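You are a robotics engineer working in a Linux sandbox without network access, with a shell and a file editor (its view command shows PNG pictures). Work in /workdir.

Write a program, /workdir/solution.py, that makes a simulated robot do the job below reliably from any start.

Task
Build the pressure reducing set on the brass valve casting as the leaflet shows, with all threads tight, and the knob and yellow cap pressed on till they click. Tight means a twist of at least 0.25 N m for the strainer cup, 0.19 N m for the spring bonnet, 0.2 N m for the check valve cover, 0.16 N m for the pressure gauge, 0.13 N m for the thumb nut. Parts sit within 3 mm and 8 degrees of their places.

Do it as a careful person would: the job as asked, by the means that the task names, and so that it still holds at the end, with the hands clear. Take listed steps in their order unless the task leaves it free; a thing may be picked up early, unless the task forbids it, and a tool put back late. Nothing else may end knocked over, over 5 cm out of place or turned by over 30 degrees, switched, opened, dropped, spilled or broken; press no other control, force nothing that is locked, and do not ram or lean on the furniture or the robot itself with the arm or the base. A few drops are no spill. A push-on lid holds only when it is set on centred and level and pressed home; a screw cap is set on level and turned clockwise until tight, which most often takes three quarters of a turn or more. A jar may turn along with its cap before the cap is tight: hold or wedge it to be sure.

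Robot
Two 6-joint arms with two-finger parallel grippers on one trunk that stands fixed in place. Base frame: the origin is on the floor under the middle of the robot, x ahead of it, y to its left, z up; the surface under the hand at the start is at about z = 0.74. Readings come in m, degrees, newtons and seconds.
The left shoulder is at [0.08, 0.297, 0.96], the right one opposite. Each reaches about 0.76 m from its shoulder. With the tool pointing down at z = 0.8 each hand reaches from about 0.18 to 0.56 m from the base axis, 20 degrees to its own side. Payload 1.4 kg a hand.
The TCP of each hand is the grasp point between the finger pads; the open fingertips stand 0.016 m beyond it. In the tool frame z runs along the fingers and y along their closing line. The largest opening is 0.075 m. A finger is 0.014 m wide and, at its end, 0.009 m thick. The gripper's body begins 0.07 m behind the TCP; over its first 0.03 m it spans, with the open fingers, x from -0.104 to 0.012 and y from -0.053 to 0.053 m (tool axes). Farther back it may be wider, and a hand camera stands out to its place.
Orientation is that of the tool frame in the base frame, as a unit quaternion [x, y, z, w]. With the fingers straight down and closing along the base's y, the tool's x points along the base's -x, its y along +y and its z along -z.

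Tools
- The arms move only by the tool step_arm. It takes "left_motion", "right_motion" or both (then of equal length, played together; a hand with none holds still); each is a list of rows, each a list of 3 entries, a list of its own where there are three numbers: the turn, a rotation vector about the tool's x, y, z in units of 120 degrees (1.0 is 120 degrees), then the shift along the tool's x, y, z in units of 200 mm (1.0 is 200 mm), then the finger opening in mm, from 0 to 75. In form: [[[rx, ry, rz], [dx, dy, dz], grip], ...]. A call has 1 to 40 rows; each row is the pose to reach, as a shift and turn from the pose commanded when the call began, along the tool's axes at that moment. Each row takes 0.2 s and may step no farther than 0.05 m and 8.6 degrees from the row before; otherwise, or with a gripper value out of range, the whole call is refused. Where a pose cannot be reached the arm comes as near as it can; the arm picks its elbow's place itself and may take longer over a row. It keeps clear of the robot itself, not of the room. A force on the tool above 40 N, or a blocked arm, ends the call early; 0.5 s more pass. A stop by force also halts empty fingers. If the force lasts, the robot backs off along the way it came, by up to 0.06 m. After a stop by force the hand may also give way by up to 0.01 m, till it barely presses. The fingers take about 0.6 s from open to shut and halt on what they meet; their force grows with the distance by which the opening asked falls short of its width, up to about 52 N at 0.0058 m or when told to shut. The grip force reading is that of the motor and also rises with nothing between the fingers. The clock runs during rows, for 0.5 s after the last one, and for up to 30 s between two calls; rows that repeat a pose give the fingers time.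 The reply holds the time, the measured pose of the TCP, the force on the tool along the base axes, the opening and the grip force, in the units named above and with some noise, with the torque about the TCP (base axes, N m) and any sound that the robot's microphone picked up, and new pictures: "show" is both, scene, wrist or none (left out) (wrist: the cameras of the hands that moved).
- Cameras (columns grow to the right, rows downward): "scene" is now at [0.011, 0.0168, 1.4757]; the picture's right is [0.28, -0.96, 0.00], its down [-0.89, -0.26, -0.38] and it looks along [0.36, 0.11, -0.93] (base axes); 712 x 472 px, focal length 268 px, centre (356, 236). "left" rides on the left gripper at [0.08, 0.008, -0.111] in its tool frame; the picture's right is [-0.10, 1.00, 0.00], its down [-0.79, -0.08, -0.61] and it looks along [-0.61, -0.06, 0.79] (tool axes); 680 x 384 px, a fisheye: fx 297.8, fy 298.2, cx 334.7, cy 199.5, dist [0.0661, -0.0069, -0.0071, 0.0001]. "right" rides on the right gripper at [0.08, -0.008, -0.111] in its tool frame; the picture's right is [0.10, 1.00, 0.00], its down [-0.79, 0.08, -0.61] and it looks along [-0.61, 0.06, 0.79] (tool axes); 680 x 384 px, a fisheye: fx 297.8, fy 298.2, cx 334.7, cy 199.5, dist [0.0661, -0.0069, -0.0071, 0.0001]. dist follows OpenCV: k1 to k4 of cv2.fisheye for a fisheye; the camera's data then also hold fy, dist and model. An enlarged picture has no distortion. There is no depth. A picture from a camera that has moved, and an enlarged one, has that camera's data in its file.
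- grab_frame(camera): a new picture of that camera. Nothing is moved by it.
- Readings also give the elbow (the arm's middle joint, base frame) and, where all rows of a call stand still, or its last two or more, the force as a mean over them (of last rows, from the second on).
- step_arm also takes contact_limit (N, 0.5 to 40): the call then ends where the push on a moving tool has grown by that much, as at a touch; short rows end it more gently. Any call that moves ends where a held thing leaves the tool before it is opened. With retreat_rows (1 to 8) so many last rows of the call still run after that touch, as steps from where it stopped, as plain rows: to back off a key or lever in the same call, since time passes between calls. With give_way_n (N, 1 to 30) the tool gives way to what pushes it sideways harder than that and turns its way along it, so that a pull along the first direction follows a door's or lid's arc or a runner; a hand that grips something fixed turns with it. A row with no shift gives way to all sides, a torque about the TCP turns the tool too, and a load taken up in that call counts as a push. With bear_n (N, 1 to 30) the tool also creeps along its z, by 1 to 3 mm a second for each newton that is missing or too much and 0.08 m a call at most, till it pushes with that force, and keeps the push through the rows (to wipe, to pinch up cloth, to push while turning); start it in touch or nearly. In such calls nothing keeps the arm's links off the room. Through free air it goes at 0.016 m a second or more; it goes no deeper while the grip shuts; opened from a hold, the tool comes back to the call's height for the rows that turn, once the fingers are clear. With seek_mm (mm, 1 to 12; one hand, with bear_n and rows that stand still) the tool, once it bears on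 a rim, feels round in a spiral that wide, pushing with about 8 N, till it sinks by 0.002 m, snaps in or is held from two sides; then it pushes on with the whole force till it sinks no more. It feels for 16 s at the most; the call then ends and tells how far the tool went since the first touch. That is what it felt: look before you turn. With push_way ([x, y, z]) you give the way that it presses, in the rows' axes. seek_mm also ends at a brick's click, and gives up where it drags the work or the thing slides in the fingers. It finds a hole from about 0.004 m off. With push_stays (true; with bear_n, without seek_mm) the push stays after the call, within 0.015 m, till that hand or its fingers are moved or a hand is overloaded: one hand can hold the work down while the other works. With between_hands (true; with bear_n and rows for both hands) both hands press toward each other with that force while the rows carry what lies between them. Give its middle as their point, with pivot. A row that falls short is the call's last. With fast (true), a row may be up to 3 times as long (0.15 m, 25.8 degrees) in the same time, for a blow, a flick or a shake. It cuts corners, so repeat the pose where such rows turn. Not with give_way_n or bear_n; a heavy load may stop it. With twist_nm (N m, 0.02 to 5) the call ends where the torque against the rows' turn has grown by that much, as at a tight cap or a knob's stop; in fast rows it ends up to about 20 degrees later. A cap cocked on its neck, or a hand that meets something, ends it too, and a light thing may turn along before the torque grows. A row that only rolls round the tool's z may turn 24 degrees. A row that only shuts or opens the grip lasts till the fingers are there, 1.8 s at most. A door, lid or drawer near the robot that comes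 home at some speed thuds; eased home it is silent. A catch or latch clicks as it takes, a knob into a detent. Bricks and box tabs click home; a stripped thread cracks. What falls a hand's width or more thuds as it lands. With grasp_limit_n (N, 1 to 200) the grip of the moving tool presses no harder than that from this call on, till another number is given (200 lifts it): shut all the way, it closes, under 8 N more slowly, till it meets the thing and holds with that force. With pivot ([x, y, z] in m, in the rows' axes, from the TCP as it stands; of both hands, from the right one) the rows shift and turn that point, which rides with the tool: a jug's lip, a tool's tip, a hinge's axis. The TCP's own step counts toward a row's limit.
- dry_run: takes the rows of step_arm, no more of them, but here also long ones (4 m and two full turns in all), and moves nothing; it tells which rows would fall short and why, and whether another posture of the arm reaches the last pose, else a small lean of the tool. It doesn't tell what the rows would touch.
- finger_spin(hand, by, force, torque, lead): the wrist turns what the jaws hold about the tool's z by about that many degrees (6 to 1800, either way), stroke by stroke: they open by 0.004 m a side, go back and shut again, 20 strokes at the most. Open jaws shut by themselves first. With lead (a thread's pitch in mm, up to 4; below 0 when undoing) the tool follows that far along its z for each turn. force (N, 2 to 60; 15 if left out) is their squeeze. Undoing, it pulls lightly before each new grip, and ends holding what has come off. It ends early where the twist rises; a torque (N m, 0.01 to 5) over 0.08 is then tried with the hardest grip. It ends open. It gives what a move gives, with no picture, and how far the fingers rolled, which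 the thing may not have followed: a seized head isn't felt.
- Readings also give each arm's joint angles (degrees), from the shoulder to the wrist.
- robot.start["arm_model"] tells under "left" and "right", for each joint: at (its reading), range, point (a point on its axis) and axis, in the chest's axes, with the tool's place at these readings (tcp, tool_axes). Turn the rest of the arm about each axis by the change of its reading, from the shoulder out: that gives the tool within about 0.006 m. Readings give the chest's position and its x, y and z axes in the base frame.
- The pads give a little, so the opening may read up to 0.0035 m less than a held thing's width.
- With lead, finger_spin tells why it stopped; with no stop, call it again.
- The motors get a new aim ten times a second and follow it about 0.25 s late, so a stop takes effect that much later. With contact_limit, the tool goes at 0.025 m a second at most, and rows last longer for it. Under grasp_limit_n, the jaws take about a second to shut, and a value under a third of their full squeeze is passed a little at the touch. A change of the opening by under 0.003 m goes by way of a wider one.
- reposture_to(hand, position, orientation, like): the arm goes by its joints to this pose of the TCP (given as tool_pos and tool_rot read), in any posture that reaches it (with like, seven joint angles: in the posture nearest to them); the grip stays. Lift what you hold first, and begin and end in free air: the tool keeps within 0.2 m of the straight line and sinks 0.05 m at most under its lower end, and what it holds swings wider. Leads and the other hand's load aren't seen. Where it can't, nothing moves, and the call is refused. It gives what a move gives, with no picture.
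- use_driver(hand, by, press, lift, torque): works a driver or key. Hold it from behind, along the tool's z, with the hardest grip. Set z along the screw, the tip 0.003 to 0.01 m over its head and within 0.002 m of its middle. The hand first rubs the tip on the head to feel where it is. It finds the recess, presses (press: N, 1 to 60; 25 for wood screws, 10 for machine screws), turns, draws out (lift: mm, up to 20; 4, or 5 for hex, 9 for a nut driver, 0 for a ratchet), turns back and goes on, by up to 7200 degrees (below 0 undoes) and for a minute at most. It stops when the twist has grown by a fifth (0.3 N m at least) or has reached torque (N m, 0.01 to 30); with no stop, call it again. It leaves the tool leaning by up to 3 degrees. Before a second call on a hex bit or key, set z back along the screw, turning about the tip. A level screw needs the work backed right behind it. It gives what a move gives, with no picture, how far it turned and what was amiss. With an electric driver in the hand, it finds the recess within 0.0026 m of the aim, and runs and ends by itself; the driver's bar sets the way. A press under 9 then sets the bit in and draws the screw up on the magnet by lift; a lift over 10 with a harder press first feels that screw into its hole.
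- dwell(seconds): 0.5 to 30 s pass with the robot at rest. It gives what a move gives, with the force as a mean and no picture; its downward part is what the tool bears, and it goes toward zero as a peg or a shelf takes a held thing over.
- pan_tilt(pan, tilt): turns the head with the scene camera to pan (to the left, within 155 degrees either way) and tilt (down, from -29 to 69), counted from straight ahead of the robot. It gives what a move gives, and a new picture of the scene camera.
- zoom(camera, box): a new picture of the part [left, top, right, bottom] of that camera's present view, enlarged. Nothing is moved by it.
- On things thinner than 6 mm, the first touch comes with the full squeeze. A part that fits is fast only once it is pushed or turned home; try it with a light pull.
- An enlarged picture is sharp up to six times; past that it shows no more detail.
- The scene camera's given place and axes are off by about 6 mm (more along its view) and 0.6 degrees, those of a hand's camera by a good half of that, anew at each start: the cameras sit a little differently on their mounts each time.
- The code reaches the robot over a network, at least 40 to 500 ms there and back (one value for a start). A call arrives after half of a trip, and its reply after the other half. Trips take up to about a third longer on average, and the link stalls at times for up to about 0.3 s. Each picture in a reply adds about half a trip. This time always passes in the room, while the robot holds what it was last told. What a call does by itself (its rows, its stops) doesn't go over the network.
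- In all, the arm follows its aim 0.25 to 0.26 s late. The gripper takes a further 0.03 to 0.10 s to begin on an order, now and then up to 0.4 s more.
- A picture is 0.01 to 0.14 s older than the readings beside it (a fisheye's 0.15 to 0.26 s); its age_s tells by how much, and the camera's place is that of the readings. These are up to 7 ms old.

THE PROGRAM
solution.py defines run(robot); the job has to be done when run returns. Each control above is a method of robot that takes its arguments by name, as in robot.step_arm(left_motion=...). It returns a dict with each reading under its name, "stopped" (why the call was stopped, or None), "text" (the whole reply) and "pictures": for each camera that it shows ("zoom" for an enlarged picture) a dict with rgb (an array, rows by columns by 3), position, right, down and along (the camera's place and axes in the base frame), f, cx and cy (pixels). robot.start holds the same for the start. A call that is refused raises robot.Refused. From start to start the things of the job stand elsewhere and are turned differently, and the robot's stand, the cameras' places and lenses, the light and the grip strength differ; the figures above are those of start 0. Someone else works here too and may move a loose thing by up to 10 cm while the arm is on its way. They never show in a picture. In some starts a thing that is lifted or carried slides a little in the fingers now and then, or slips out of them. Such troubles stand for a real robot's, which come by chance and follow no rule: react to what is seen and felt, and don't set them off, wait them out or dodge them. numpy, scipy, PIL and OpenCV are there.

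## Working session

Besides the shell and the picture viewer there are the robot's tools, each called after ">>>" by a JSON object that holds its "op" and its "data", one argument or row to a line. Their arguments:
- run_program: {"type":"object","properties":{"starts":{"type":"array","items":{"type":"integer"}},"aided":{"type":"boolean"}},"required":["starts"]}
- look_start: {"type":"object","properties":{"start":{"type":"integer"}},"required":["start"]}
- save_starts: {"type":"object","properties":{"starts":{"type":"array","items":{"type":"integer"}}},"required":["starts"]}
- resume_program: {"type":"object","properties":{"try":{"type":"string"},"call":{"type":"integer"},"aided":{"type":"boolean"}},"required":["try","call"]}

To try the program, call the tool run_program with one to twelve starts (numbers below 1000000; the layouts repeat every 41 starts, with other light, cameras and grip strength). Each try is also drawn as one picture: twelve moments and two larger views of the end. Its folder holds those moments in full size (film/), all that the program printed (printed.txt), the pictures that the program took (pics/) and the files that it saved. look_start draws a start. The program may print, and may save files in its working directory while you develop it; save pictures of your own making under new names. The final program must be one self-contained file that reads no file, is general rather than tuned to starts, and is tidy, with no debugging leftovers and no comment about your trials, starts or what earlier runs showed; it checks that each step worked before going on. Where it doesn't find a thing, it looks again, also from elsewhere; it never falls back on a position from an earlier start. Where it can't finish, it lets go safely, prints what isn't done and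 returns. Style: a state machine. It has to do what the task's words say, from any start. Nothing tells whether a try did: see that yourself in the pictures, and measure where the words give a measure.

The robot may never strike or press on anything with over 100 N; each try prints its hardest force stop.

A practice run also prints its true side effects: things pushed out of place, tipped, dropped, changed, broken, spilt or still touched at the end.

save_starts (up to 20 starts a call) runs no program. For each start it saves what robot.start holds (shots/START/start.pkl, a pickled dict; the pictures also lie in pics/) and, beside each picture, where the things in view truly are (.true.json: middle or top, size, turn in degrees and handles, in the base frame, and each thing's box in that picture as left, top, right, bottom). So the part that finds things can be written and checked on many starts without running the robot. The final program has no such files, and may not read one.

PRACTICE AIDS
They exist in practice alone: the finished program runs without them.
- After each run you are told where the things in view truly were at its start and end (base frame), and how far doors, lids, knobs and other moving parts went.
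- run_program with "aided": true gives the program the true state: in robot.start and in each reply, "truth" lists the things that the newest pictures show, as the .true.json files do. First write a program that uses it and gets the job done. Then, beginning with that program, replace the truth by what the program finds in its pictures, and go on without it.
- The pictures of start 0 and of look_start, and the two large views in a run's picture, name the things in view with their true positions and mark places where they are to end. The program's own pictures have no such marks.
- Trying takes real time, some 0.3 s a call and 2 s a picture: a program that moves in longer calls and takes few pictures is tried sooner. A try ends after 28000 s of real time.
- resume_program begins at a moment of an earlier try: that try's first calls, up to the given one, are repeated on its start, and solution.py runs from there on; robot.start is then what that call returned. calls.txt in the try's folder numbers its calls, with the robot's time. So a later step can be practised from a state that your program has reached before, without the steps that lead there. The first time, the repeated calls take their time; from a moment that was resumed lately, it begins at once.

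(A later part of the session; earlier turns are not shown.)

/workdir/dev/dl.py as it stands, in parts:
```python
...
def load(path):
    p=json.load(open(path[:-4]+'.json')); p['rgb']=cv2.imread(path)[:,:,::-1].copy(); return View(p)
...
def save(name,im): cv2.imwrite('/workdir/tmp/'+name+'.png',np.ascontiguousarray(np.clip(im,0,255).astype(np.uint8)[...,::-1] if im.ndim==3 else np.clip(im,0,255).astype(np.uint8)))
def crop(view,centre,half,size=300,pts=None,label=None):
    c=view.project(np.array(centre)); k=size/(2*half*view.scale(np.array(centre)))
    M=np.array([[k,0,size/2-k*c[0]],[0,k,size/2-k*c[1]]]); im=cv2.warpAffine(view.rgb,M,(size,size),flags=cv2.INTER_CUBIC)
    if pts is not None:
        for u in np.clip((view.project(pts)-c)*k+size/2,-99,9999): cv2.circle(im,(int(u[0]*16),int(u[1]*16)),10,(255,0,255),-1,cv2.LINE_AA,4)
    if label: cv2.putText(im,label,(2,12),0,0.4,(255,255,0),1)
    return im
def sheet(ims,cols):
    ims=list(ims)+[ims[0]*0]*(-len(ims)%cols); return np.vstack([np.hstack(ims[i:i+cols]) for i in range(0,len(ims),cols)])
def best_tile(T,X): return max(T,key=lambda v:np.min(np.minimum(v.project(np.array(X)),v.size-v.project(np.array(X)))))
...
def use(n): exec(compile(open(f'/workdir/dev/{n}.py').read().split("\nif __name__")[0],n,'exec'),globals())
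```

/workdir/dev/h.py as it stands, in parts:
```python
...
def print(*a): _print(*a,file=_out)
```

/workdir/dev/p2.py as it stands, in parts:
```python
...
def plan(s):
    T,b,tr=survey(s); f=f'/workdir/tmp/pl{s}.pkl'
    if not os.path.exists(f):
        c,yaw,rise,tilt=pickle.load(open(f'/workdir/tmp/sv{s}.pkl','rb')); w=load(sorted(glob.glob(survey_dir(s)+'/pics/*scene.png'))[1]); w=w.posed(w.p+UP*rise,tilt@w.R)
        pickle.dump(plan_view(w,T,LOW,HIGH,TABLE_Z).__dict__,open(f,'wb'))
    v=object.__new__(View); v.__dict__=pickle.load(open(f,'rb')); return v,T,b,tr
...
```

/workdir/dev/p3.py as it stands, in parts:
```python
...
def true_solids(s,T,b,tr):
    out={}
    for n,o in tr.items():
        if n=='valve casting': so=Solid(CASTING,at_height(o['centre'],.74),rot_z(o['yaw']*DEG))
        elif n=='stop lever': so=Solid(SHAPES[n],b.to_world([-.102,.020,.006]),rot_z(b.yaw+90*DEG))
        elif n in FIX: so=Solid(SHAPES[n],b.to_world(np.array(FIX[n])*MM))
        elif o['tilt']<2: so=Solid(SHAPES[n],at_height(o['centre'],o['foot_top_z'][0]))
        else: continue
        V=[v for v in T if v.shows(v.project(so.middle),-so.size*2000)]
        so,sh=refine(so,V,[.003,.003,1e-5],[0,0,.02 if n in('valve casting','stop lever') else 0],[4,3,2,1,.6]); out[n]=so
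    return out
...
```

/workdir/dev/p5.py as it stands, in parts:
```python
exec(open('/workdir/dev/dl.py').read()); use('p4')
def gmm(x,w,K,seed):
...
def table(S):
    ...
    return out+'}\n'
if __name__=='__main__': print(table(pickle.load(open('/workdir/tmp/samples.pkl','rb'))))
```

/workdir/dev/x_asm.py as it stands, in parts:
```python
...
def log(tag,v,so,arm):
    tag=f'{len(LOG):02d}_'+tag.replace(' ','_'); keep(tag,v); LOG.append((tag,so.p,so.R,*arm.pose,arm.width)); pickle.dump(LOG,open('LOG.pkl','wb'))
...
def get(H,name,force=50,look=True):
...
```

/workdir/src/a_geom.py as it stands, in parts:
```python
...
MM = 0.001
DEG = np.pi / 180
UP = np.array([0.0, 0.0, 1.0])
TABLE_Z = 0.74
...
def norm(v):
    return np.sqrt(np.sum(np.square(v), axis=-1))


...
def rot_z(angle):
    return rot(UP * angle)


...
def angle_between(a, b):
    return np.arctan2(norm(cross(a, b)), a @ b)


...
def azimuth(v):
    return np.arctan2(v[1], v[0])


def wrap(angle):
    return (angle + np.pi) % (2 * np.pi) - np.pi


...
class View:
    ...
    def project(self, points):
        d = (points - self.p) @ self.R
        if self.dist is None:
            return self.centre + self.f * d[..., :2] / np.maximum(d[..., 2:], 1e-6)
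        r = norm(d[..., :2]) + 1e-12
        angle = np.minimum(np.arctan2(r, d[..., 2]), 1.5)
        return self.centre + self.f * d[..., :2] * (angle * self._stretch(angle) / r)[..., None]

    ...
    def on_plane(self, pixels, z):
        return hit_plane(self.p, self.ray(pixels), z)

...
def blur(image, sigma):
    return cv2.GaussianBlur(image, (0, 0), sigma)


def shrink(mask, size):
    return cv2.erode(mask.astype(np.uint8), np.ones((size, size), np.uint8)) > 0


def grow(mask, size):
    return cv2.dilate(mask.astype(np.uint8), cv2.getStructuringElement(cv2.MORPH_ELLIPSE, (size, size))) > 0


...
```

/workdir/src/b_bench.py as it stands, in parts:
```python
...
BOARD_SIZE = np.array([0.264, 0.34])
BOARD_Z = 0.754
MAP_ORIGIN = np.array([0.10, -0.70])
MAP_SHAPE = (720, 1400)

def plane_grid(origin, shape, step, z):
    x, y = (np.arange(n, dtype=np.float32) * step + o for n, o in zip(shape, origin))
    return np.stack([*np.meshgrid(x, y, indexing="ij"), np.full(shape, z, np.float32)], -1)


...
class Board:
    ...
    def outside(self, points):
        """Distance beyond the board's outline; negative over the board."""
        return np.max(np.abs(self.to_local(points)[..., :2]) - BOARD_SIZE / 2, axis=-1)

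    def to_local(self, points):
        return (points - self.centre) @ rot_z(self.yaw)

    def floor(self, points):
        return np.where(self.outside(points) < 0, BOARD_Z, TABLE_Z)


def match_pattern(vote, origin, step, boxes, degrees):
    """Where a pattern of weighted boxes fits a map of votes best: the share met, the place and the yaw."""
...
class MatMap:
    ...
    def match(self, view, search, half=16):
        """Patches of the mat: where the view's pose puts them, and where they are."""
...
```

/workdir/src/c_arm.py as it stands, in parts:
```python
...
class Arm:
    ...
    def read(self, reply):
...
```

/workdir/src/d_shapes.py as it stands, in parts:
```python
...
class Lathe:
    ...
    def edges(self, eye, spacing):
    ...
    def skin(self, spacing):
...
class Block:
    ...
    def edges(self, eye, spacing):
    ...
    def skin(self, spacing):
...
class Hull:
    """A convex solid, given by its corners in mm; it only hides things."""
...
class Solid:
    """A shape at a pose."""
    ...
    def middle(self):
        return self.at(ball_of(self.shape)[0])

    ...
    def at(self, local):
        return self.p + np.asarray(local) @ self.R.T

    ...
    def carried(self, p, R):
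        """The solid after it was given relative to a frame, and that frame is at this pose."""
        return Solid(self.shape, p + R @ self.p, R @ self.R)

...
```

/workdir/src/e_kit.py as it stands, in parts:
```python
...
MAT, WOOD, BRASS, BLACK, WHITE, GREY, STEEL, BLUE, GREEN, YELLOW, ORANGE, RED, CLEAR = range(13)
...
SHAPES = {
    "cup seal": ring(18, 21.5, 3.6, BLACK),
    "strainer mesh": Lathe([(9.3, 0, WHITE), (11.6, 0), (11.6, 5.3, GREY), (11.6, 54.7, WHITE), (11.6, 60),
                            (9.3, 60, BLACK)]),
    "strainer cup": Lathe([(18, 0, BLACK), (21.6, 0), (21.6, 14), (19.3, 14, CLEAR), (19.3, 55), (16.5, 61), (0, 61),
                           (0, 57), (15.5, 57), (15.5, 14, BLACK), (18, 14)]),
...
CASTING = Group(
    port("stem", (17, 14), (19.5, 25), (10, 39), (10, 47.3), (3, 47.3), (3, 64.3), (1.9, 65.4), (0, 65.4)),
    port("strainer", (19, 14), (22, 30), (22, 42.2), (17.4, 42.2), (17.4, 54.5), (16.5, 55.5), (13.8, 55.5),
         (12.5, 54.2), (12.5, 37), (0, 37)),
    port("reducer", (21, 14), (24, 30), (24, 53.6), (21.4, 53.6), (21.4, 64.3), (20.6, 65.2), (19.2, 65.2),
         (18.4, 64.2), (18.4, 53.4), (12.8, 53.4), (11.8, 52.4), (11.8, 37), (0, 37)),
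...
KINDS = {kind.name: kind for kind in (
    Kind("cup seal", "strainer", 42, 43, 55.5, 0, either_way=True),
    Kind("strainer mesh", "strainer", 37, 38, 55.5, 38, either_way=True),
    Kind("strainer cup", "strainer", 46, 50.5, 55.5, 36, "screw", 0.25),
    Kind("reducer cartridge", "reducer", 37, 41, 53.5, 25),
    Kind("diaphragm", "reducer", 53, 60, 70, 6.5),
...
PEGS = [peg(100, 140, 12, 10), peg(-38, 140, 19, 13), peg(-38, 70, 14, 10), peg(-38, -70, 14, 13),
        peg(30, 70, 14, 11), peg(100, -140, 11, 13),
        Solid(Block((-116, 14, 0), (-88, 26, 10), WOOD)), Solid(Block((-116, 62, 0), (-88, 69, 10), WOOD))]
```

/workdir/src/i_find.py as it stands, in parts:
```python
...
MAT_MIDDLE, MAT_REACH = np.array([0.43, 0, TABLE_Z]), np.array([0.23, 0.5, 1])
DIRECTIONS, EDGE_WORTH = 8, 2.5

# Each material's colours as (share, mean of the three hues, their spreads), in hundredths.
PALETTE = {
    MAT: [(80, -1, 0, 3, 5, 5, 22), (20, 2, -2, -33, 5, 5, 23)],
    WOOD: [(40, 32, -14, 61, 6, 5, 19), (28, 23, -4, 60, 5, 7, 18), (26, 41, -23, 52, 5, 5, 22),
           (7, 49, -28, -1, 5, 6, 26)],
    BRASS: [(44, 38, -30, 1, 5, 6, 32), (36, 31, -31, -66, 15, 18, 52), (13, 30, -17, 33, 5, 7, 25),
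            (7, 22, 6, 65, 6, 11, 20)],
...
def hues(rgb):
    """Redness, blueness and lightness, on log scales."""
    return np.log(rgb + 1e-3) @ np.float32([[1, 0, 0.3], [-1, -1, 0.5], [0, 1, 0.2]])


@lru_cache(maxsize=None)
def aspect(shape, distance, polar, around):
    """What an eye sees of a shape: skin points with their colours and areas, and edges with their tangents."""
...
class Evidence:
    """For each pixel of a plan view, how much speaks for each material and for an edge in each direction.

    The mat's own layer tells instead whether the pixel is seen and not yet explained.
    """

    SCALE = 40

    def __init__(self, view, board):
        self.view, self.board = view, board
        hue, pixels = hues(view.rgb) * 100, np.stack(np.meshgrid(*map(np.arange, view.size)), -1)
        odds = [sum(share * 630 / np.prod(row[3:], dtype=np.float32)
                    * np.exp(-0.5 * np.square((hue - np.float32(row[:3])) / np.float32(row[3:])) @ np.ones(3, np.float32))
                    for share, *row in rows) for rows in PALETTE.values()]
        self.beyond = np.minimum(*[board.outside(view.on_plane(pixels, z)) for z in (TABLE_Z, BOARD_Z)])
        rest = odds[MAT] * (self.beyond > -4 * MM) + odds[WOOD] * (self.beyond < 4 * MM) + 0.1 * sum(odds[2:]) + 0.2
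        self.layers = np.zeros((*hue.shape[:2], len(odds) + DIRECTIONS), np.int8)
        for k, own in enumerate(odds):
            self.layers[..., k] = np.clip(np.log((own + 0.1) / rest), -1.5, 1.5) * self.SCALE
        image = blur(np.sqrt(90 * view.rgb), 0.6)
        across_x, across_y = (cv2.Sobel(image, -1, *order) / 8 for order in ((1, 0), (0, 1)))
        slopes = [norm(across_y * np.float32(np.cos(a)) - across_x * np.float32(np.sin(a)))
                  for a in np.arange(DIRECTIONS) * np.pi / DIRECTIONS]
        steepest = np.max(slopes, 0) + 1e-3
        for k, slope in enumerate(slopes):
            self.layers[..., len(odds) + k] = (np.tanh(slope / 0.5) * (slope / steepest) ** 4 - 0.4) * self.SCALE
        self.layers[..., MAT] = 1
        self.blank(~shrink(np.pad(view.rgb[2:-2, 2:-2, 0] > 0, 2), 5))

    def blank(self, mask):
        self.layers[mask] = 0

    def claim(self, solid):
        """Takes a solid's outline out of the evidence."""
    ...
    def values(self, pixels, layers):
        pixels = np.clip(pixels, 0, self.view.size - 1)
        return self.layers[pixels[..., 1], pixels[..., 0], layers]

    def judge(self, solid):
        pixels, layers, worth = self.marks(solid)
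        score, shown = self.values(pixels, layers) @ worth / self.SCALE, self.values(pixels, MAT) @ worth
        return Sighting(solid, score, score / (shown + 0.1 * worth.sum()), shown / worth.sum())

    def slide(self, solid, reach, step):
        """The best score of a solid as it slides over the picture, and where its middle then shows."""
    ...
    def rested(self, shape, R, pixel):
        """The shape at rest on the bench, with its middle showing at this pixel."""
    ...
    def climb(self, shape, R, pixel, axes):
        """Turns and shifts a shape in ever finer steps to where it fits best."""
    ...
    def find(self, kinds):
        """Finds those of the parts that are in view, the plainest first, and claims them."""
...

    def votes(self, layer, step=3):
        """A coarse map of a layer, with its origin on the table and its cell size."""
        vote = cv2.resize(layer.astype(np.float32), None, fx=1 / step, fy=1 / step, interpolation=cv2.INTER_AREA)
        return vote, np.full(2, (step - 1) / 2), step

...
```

View /workdir/tmp/m.png

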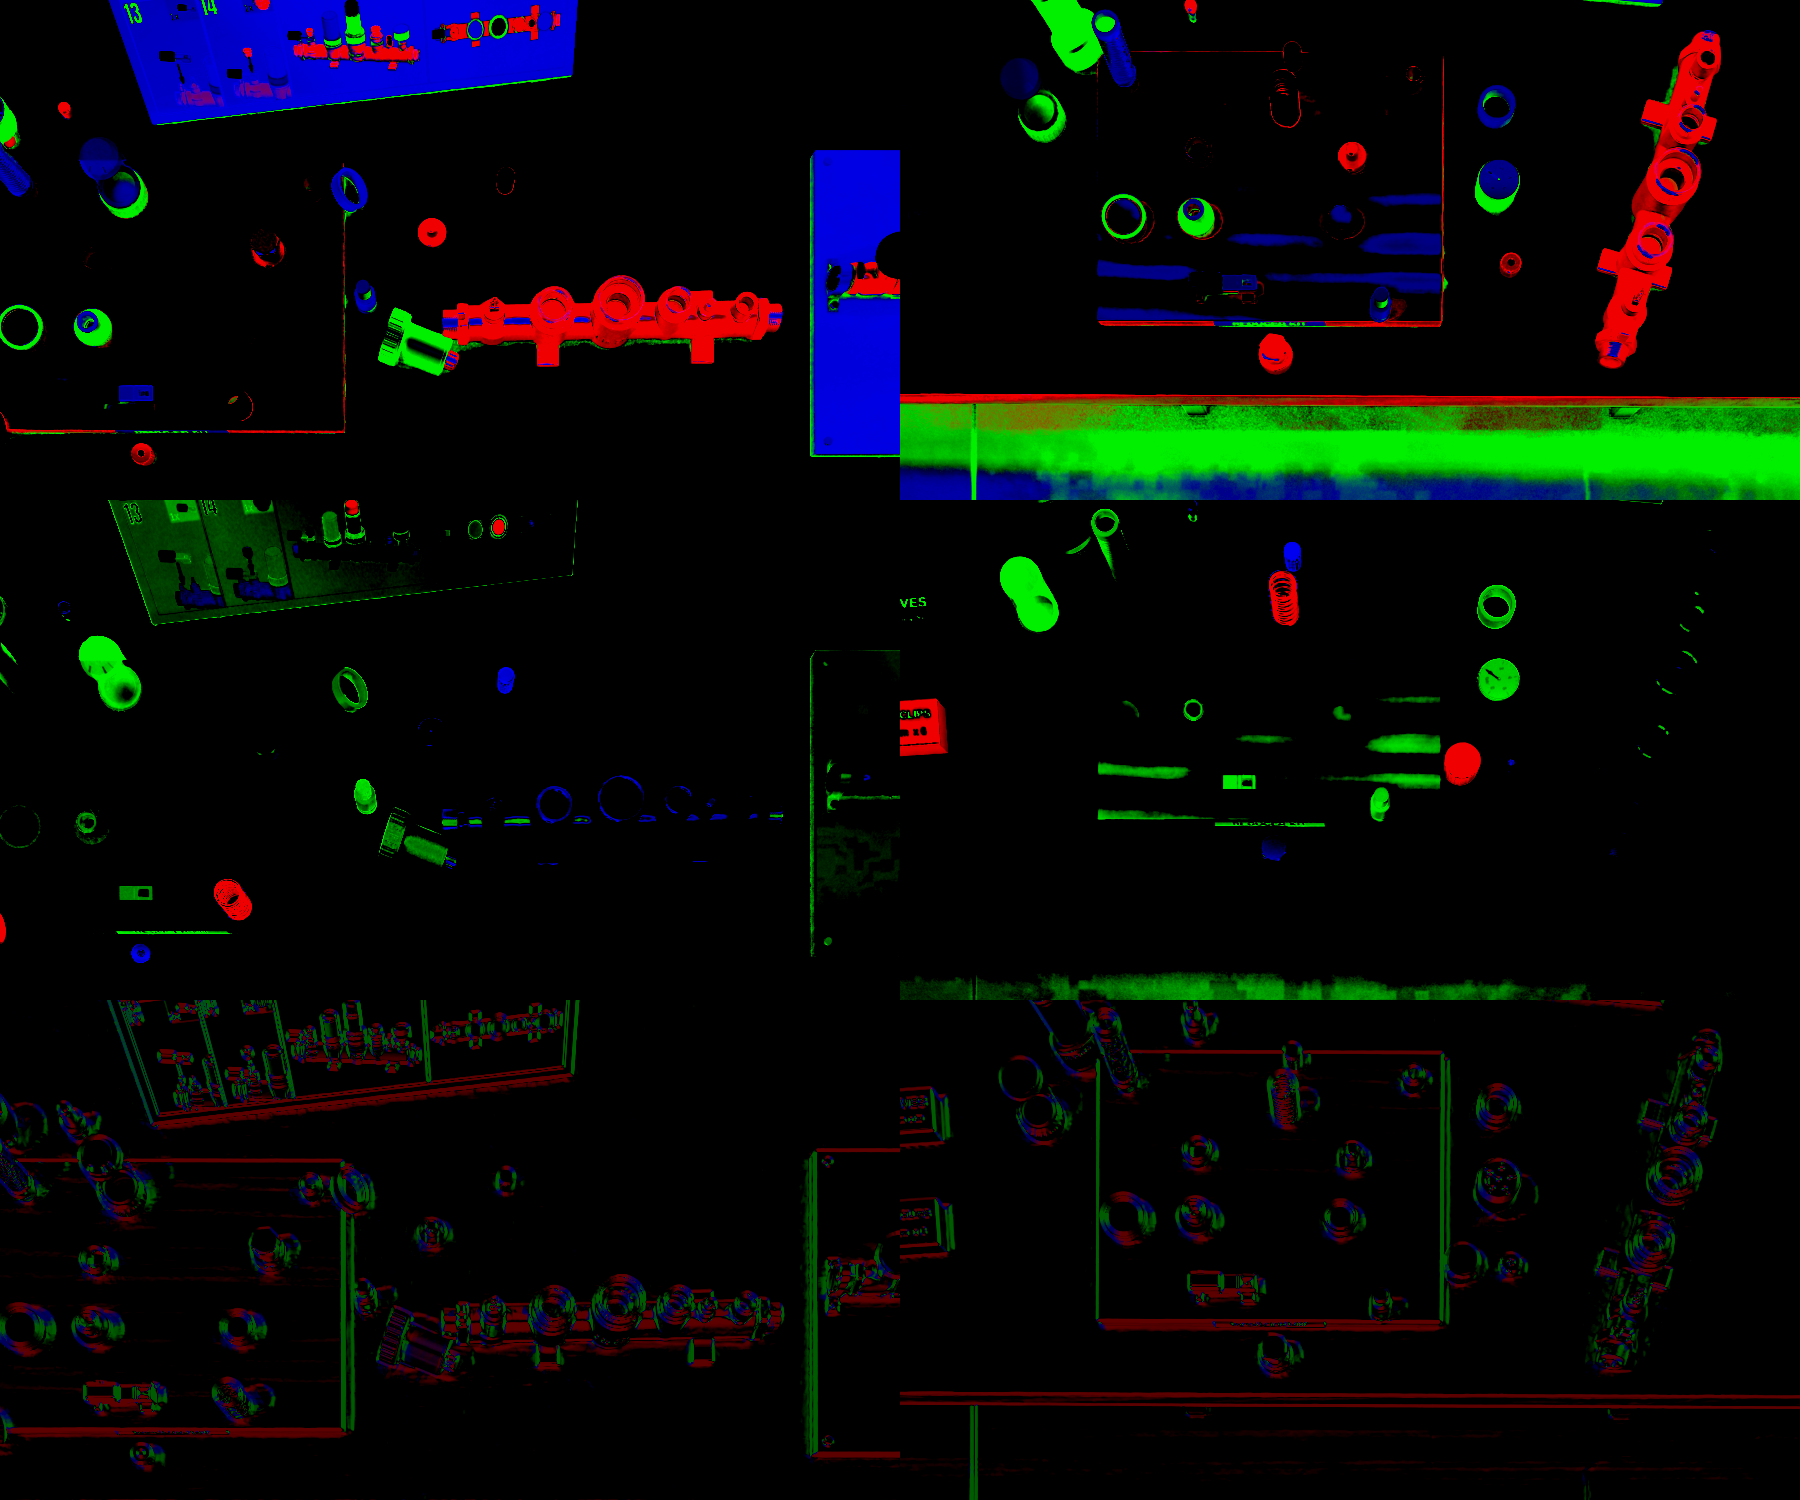

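```bash
cd /workdir && python3 - <<'E'
s=open('src/i_find.py').read()
s=s.replace('''    The mat's own layer tells instead whether the pixel is seen and not yet explained.
''','''    The mat's layer tells instead whether the pixel is seen and not yet explained, the wood's whether it is bare.
''')
a=s.index('        hue, pixels = hues(view.rgb)'); b=s.index('        image = blur(np.sqrt(90')
s=s[:a]+'''        hue = np.moveaxis(hues(view.rgb) * 100, -1, 0).copy()
        odds = [sum(likelihood(hue, *row) for row in rows) for rows in PALETTE.values()]
        pixels = np.stack(np.meshgrid(*[np.arange(n, dtype=np.float32) for n in view.size]), -1)
        self.ground = view.on_plane(pixels, TABLE_Z).astype(np.float32)
        raised = view.p + (self.ground - view.p) * ((view.p[2] - BOARD_Z) / (view.p[2] - TABLE_Z))
        beyond = np.minimum(board.outside(self.ground), board.outside(raised))
        odds[WOOD] = odds[MAT] * (beyond > -4 * MM) + odds[WOOD] * (beyond < 4 * MM)
        rest = odds[WOOD] + 0.1 * sum(odds[2:]) + 0.2
        self.layers = np.zeros((*beyond.shape, len(odds) + DIRECTIONS), np.int8)
        for k, own in enumerate(odds):
            self.layers[..., k] = np.clip(np.log((own + 0.1) / rest), -1.5, 1.5) * self.SCALE
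        self.layers[..., WOOD] = np.where(odds[WOOD] > 0.5 * rest, 1, -1)
'''+s[b:]
s=s.replace('''        self.blank(~shrink(np.pad(view.rgb[2:-2, 2:-2, 0] > 0, 2), 5))
''','''        self.blank(~shrink(np.pad(view.rgb[2:-2, 2:-2, 0] > 0, 2), 5) | ~board.in_work_area(self.ground))
''')
s=s.replace('''@lru_cache(maxsize=None)
def aspect''','''def likelihood(hue, share, *row):
    distance = sum(np.square((layer - mean) / spread) for layer, mean, spread in zip(hue, row[:3], row[3:]))
    return share * 630 / (row[3] * row[4] * row[5]) * np.exp(-0.5 * np.minimum(distance, 60))


@lru_cache(maxsize=None)
def aspect''')
a=s.index('    def votes(self')
s=s[:a]+'''    def match(self, layer, boxes, degrees):
        """Fits a pattern of boxes to a layer; gives the share met, the pixel and the yaw."""
        vote = cv2.resize(np.sign(layer).astype(np.float32), None, fx=1 / 3, fy=1 / 3, interpolation=cv2.INTER_AREA)
        share, place, yaw = match_pattern(vote, np.full(2, MM), 3 * MM, boxes, degrees)
        return share, place[::-1] / MM, yaw

    def find_leaflet(self):
        boxes = [([0, -0.21], [0.06, 0.21], -1), ([-0.02, -0.21], [0, 0.21], 2),
                 ([0, 0.24], [0.03, 0.27], 2), ([0, -0.27], [0.03, -0.24], 2)]
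        share, pixel, yaw = self.match(self.layers[..., WOOD], boxes, np.arange(-18, 19, 1.5))
        return Solid(LEAFLET, self.view.on_plane(pixel, TABLE_Z), rot_z(yaw)) if share > 0.4 else None

    def find_casting(self):
        _, pixel, yaw = self.match(self.layers[..., BRASS], [([-0.16, -0.018], [0.16, 0.018], 1)], range(0, 180, 3))
        fits = [self.climb(CASTING, R, self.slide(self.rested(CASTING, R, pixel), 24, 2)[1], [UP])
                for R in (rot_z(yaw), rot_z(yaw + np.pi))]
        self.fits = fits
        return max(fits, key=lambda seen: seen.score)

    def confirm(self, solid, reach=4):
        """The best fit of a solid close to where it is thought to be."""
        _, pixel = self.slide(solid, reach, 1)
        shift = self.view.on_plane(pixel, solid.middle[2]) - solid.middle
        return self.judge(Solid(solid.shape, solid.p + shift, solid.R))
'''
open('src/i_find.py','w').write(s)
s=open('src/b_bench.py').read()
s=s.replace('''    def floor(self, points):''','''    def in_work_area(self, points):
        local = self.to_local(points)
        return (local[..., 0] > WORK_AREA[0]) & (local[..., 1] > WORK_AREA[1]) & (local[..., 1] < WORK_AREA[2])

    def floor(self, points):''').replace('''BOARD_Z = 0.754
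''','''BOARD_Z = 0.754
WORK_AREA = (-0.203, -0.625, 0.315)
''')
open('src/b_bench.py','w').write(s)
s=open('src/e_kit.py').read()
s+='''SOCKETS = {name: Solid(SHAPES[name], np.array(place) * MM, rot_z(np.pi / 2)) for name, place in (
    ("strainer mesh", (100, 140, 10)), ("cup seal", (-38, 140, 10)), ("diaphragm", (-38, 70, 10)),
    ("fibre washer", (-38, -70, 10)), ("stop lever", (-102, 20, 6)))}
LEAFLET = Hull([(x, y, z) for x, z in ((-4, 0), (-4, 6), (120, 275), (170, 275), (170, 0)) for y in (-218, 218)])
'''
open('src/e_kit.py','w').write(s)
E
cat > dev/p6.py <<'E'
exec(open("/workdir/dev/dl.py").read()); use("p2")
def detect(s):
    v,T,b,tr=plan(s); t=time.time(); E=Evidence(v,b); E.blank(E.ground[...,0]<0.195); t1=time.time()
    lf=E.find_leaflet()
    if lf: E.claim(lf)
    c=E.find_casting(); E.claim(c.solid); F={}
    for n,so in SOCKETS.items():
        F[n]=E.confirm(so.carried(b.centre,rot_z(b.yaw))); E.claim(F[n].solid)
    for p in PEGS: E.claim(p.carried(b.centre,rot_z(b.yaw)))
    t2=time.time(); F.update(E.find([k for n,k in KINDS.items() if n not in F])); t3=time.time()
    o=tr['valve casting']
    print(f'== {s} t {t1-t:.1f} {t2-t1:.1f} {t3-t2:.1f} leaflet',lf and lf.p[:2],'casting',(c.solid.p-o['centre'])[:2]*1000,f"{wrap(azimuth(c.solid.R[:,0])-o['yaw']*DEG)/DEG:.1f}",[round(f.quality,2) for f in E.fits])
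    L=[]; ims=[]
    for n,k in KINDS.items():
        if n not in F: L.append(f'\n   MISSING {n}\n'); ims.append(np.zeros((110,110,3),np.uint8)); continue
        f=F[n]; so=f.solid; tilt=angle_between(so.axis,UP)/DEG; o=tr.get(n); bad=''
        if o:
            d=(so.at(UP*k.height/2) if k.round else so.middle)-o['centre']; dt=tilt-o['tilt']
            if norm(d[:2])>3*MM or abs(dt)>6: bad=f" !{n} d {d*1000} tilt {tilt:.0f}/{o['tilt']}"
        elif tilt>1: bad=f' !{n} tilt {tilt:.0f}'
        L.append(f'{f.quality:.2f}{bad}')
        w=best_tile(T,so.middle); ims.append(crop(w,so.middle,max(so.size*1.15,.02),110,so.edges(w.p,3*MM)[0] if bad or not o else None,f'{s} {f.quality:.2f}'))
    print('  ',*L); return ims
if __name__=='__main__':
    ims=[]
    for s in map(int,sys.argv[2:]): ims+=detect(s)
    save(sys.argv[1],sheet(ims,17))
E
rm -f tmp/m.png tmp/n.png; (python3 dev/p6.py m 0 1 2 3 4 5 6 7 8 9 > tmp/a.txt 2>&1 &  python3 dev/p6.py n 10 11 12 13 14 15 16 17 18 19 > tmp/b.txt 2>&1; wait); cat tmp/a.txt tmp/b.txt
```

```text
== 0 t 4.5 2.9 19.8 leaflet [0.6  0.09] casting [-0.95  1.82] -0.0 [np.float32(0.53), np.float32(0.76)]
   0.63 0.51 0.81 0.61 0.67 0.67 0.58 0.79 0.64 0.94 0.71 0.52 
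   MISSING check valve cover
 0.75 0.46 0.49 0.62
== 1 t 2.1 2.6 18.6 leaflet [ 0.64 -0.04] casting [ 1.49 -0.26] 0.0 [np.float32(0.7), np.float32(0.48)]
   0.61 0.63 0.80 0.56 0.65 0.35 !slip ring d [128.38 -63.59  25.77] tilt 62/0 0.48 0.72 0.86 0.86 0.47 0.34 !check valve d [ 60.21 137.54  -2.12] tilt 135/0 0.71 0.33 0.59 0.49 0.49 !thumb nut tilt 48
== 2 t 1.9 2.4 17.5 leaflet [ 0.52 -0.22] casting [1.81 2.26] 0.5 [np.float32(0.5), np.float32(0.71)]
   0.64 0.67 0.92 0.47 0.69 0.53 !slip ring d [369.62 350.78  -0.95] tilt 64/0 0.56 0.67 0.80 0.97 0.63 0.67 !check valve d [384.62 266.4   -4.67] tilt 115/0 
   MISSING check valve cover
 0.78 
   MISSING pressure gauge
 0.62 0.46 !thumb nut tilt 68
== 3 t 2.1 2.5 15.6 leaflet [0.52 0.01] casting [8.67 1.42] 0.8 [np.float32(0.53), np.float32(0.76)]
   0.66 0.62 0.92 !strainer cup d [-1.03  3.7  -0.5 ] tilt 0/0 0.43 0.68 0.60 !slip ring d [261.34 241.7    7.4 ] tilt 27/0 0.62 !coil spring d [ 7.85  2.49 -0.03] tilt 0/0 0.40 !spring plate d [ 4.22  1.61 -0.5 ] tilt 0/0 0.85 !spring bonnet d [ 3.58  2.58 -1.5 ] tilt 0/0 0.92 !setting knob d [ 5.64 -0.5  -1.  ] tilt 0/0 0.75 !fibre washer d [ 3.58  0.03 -0.4 ] tilt 0/0 0.68 !check valve d [ 617.2  -609.94    0.46] tilt 101/90 
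   MISSING check valve cover
 0.74 !test point cap d [ 5.04 -1.68  0.5 ] tilt 0/0 0.77 0.62 0.58
== 4 t 2.0 1.8 17.3 leaflet [0.62 0.03] casting [2.34 1.66] -0.0 [np.float32(0.51), np.float32(0.76)]
   0.58 0.63 0.83 0.56 0.63 0.70 0.54 0.60 0.77 0.86 0.68 0.41 0.76 0.71 !test point cap d [3.42 0.99 0.5 ] tilt 0/0 0.73 0.47 0.59
== 5 t 2.1 2.1 16.0 leaflet [0.66 0.03] casting [-1.16  1.02] 0.0 [np.float32(0.51), np.float32(0.73)]
   0.55 0.63 0.88 0.66 0.64 
   MISSING slip ring
 0.51 0.20 0.84 0.89 0.55 0.67 0.60 0.70 0.83 0.50 0.67
== 6 t 2.1 1.9 16.2 leaflet [ 0.6  -0.01] casting [0.72 2.19] 0.3 [np.float32(0.51), np.float32(0.77)]
   0.66 0.61 0.78 0.60 0.70 
   MISSING slip ring
 0.56 0.66 0.87 0.95 0.65 0.62 0.69 0.81 0.71 0.51 0.67
== 7 t 2.2 3.1 15.7 leaflet [ 0.67 -0.09] casting [3.   0.93] 1.0 [np.float32(0.71), np.float32(0.48)]
   0.59 0.66 0.91 0.49 !reducer cartridge d [ 1.96  2.35 -1.5 ] tilt 0/0 0.67 0.68 !slip ring d [2.61 1.88 0.  ] tilt 29/28 0.55 !coil spring d [ 2.92  0.97 -0.03] tilt 0/0 0.76 0.85 0.95 0.66 0.58 !check valve d [ 3.79  2.33 -0.3 ] tilt 0/0 0.73 !check valve cover d [5.21 0.18 0.7 ] tilt 0/0 0.72 !test point cap d [2.61 1.34 0.63] tilt 98/89 0.66 0.50 0.52 !thumb nut tilt 10
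== 8 t 2.4 2.6 17.2 leaflet [ 0.69 -0.04] casting [6.79 1.55] 0.8 [np.float32(0.42), np.float32(0.65)]
   0.63 0.74 0.66 0.50 0.66 0.54 0.51 0.50 0.87 0.78 !setting knob d [6.06 1.17 0.  ] tilt 0/180 0.67 0.50 0.68 !check valve cover d [5.17 1.91 0.7 ] tilt 0/0 0.79 !test point cap d [3.96 0.89 0.5 ] tilt 0/0 0.78 0.56 
   MISSING thumb nut

== 9 t 3.4 1.9 16.7 leaflet [ 0.63 -0.1 ] casting [-1.45  0.44] 0.0 [np.float32(0.73), np.float32(0.51)]
   0.63 0.72 0.87 0.48 0.70 
   MISSING slip ring
 0.49 0.63 0.82 0.87 0.65 0.53 0.61 0.78 0.85 0.58 0.63
== 10 t 4.4 3.2 21.0 leaflet [ 0.62 -0.11] casting [2.57 2.39] 0.5 [np.float32(0.52), np.float32(0.76)]
   0.63 0.67 0.73 0.34 0.64 
   MISSING slip ring
 0.52 0.64 0.80 0.82 0.70 0.46 0.67 0.71 0.82 0.57 
   MISSING thumb nut

== 11 t 1.9 1.9 15.3 leaflet [ 0.56 -0.09] casting [-0.77  3.51] -0.0 [np.float32(0.51), np.float32(0.75)]
   0.62 0.56 0.96 0.42 0.67 0.59 !slip ring d [420.95 230.96  -1.17] tilt 59/0 0.56 0.16 !spring plate d [-29.26  -2.51  -1.28] tilt 105/0 0.84 0.95 0.70 0.70 !check valve d [425.23  49.79 -16.35] tilt 125/0 
   MISSING check valve cover
 0.74 0.70 0.55 0.29 !thumb nut tilt 90
== 12 t 1.8 2.3 18.2 leaflet [ 0.62 -0.01] casting [0.36 2.71] 0.2 [np.float32(0.5), np.float32(0.74)]
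   0.58 0.55 0.85 0.59 0.66 0.24 !slip ring d [ 26.25 227.56  12.19] tilt 69/0 0.54 0.47 0.82 0.91 0.63 0.56 0.59 0.75 0.74 0.54 
   MISSING thumb nut

== 13 t 2.0 2.6 16.8 leaflet [ 0.62 -0.04] casting [4.54 1.55] 0.5 [np.float32(0.67), np.float32(0.44)]
   0.62 0.67 0.90 !strainer cup d [-2.73  3.02  1.18] tilt 95/93 0.62 0.68 0.23 !slip ring d [48.77 57.04 17.09] tilt 66/32 0.52 0.79 !spring plate d [3.39 1.37 0.5 ] tilt 0/0 0.84 !spring bonnet d [ 3.47  1.96 -1.5 ] tilt 0/0 0.93 !setting knob d [3.57 1.61 0.  ] tilt 0/0 0.43 0.47 !check valve d [ 2.67  1.52 -1.3 ] tilt 0/0 0.54 0.29 0.64 0.50 0.74
== 14 t 2.0 1.9 18.2 leaflet [ 0.69 -0.21] casting [-1.18 -0.29] -0.0 [np.float32(0.72), np.float32(0.51)]
   0.60 0.72 0.75 0.49 0.66 0.60 0.56 0.70 0.81 0.87 0.65 0.43 0.56 0.79 0.78 0.54 0.50
== 15 t 2.0 1.9 15.4 leaflet [ 0.67 -0.1 ] casting [-6.93 -0.16] 0.0 [np.float32(0.69), np.float32(0.47)]
   0.60 0.69 0.81 0.36 0.63 0.64 0.46 0.78 0.91 !spring bonnet d [-3.56 -0.83  0.03] tilt 17/17 0.78 0.61 0.55 !check valve d [-4.61  1.83 -0.3 ] tilt 0/0 0.50 0.73 0.74 0.52 0.57
== 16 t 1.9 2.8 18.9 leaflet [ 0.57 -0.05] casting [3.85 2.57] 0.5 [np.float32(0.54), np.float32(0.78)]
   0.64 0.62 0.62 0.45 0.67 0.65 0.59 !coil spring d [ 2.33  2.35 -0.03] tilt 0/0 0.52 0.88 0.93 !setting knob d [3.79 2.03 0.  ] tilt 0/0 0.75 0.49 0.80 0.75 0.61 !pressure gauge tilt 180 0.56 
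   MISSING thumb nut

== 17 t 3.1 2.7 15.7 leaflet [ 0.65 -0.01] casting [-4.36  0.75] -0.5 [np.float32(0.7), np.float32(0.49)]
   0.61 0.63 0.92 0.49 0.65 0.56 0.59 0.19 !spring plate d [48.6  28.4  14.53] tilt 146/0 0.77 0.79 0.65 0.43 
   MISSING check valve cover
 0.66 !test point cap d [0.03 0.27 1.62] tilt 10/0 0.60 0.49 0.41 !thumb nut tilt 26
== 18 t 2.7 2.0 16.9 leaflet [0.63 0.09] casting [-0.4   2.66] -0.0 [np.float32(0.5), np.float32(0.72)]
   0.62 0.73 0.81 0.50 0.64 0.61 0.52 0.56 0.79 0.81 0.45 0.35 0.73 0.48 0.72 0.50 0.74
== 19 t 2.0 2.5 19.0 leaflet [ 0.71 -0.1 ] casting [-4.37  1.05] -0.2 [np.float32(0.45), np.float32(0.69)]
   0.60 0.69 0.89 0.63 0.65 0.22 !slip ring d [-152.52   76.16   26.4 ] tilt 76/0 0.47 0.61 0.90 0.92 0.30 !fibre washer d [-3.75  0.97 -0.4 ] tilt 0/0 0.48 0.73 0.76 0.64 0.47 
   MISSING thumb nut
```

View /workdir/tmp/m.png

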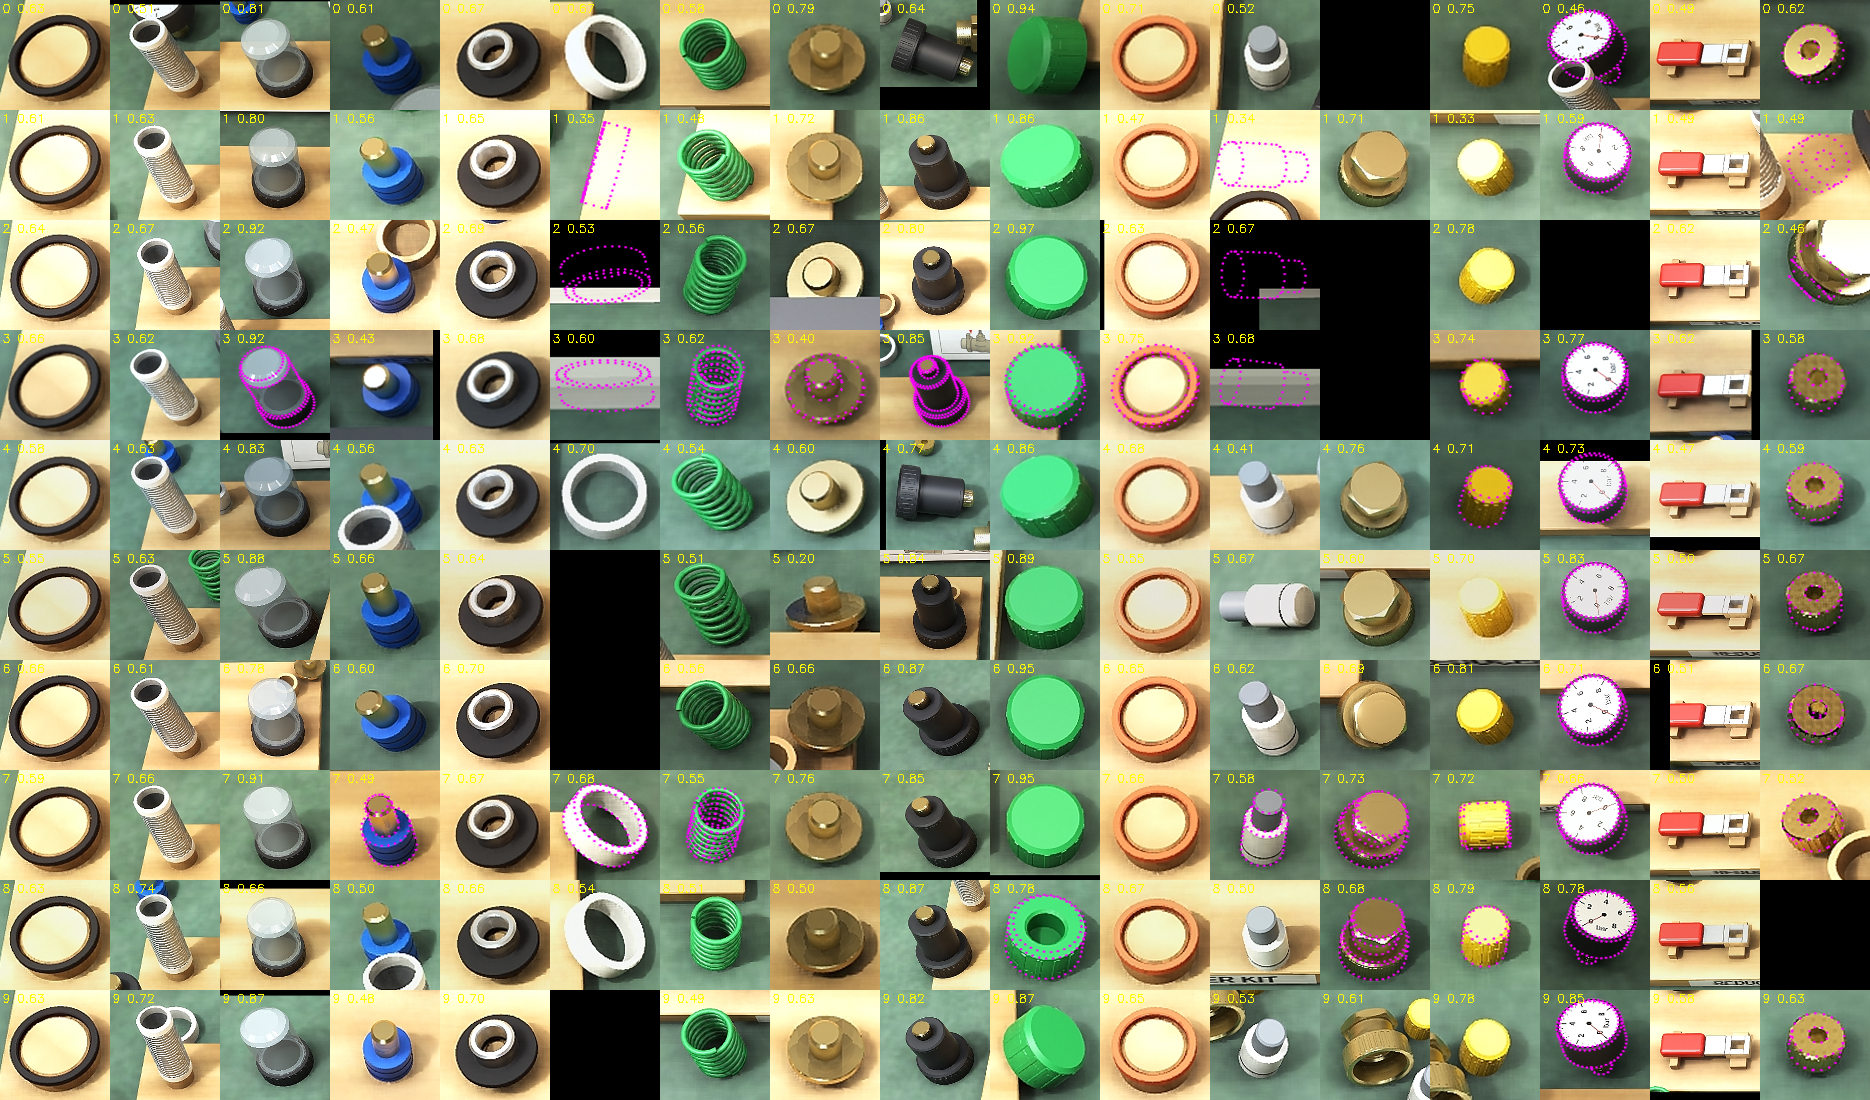

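```bash
cd /workdir && python3 - <<'E'
s=open('src/i_find.py').read()
s=s.replace('''def likelihood(hue''','''def grain(hue, on_board):
    """The hues of the bare board, which change across its grain and hardly along it."""
    if on_board.sum() < 500:
        return BARE_WOOD
    usual = np.median(hue[on_board][::5], 0)
    relative = (np.clip(hue - usual, [-16, -20, -25], [16, 22, 35]) * on_board[..., None] * 3 + 128).astype(np.uint8)
    narrow = cv2.medianBlur(np.ascontiguousarray(relative[:, ::10]), 9)
    return usual + (cv2.resize(narrow, hue.shape[1::-1]).astype(np.float32) - 128) / 3


def likelihood(hue''')
s=s.replace('''DIRECTIONS, EDGE_WORTH = 8, 2.5
''','''DIRECTIONS, EDGE_WORTH = 8, 2.5
BARE_WOOD = np.float32([32, -14, 60])
''')
open('src/i_find.py','w').write(s)
E
cat > dev/p7.py <<'E'
"""colour samples from confirmed detections; wood relative to its grain"""
exec(open("/workdir/dev/dl.py").read()); use("p2"); use('p5')
S=pickle.load(open('/workdir/tmp/samples.pkl','rb')); W=[]
for s in range(20):
    v,T,b,tr=plan(s); so={n:Solid(CASTING if n=='valve casting' else SHAPES[n],*x) for n,x in pickle.load(open(f'/workdir/tmp/so{s}.pkl','rb')).items()}
    H=hues(v.rgb)*100; cover=np.zeros(H.shape[:2],np.uint8)
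    for n,x in so.items(): cv2.fillConvexPoly(cover,cv2.convexHull(v.project(x.skin(2*MM)[0]).astype(np.int32)),1)
    for n,o in tr.items():
        if n not in so: cv2.circle(cover,tuple(map(int,v.project(o['centre']))),int(500*norm(np.array(o['size']))),1,-1)
    cover=grow(cover,5); G=plane_grid(LOW,MAP_SHAPE,MM,.74); GB=v.p+(G-v.p)*((v.p[2]-BOARD_Z)/(v.p[2]-.74)); out=b.outside(GB)
    R=(H-grain(H,out<-2*MM))/100; wood=~cover&(out<-1*MM); near=grow(cover,25)
    for mm in (wood,wood&near):
        h=R[mm]; h=h[np.random.choice(len(h),2000)]; W.append(np.c_[h,np.full(2000,1/2000)])
S[WOOD]=np.concatenate(W); pickle.dump(S,open('/workdir/tmp/samples2.pkl','wb')); print(table({WOOD:S[WOOD]}))
E
python3 dev/p7.py
```

```text
PALETTE = {
    WOOD: [(85, 1, 0, 0, 5, 5, 15), (9, 9, -8, -20, 6, 6, 24), (4, 20, -18, -67, 6, 8, 33),
           (2, -7, 10, 8, 5, 6, 17)],
}
```

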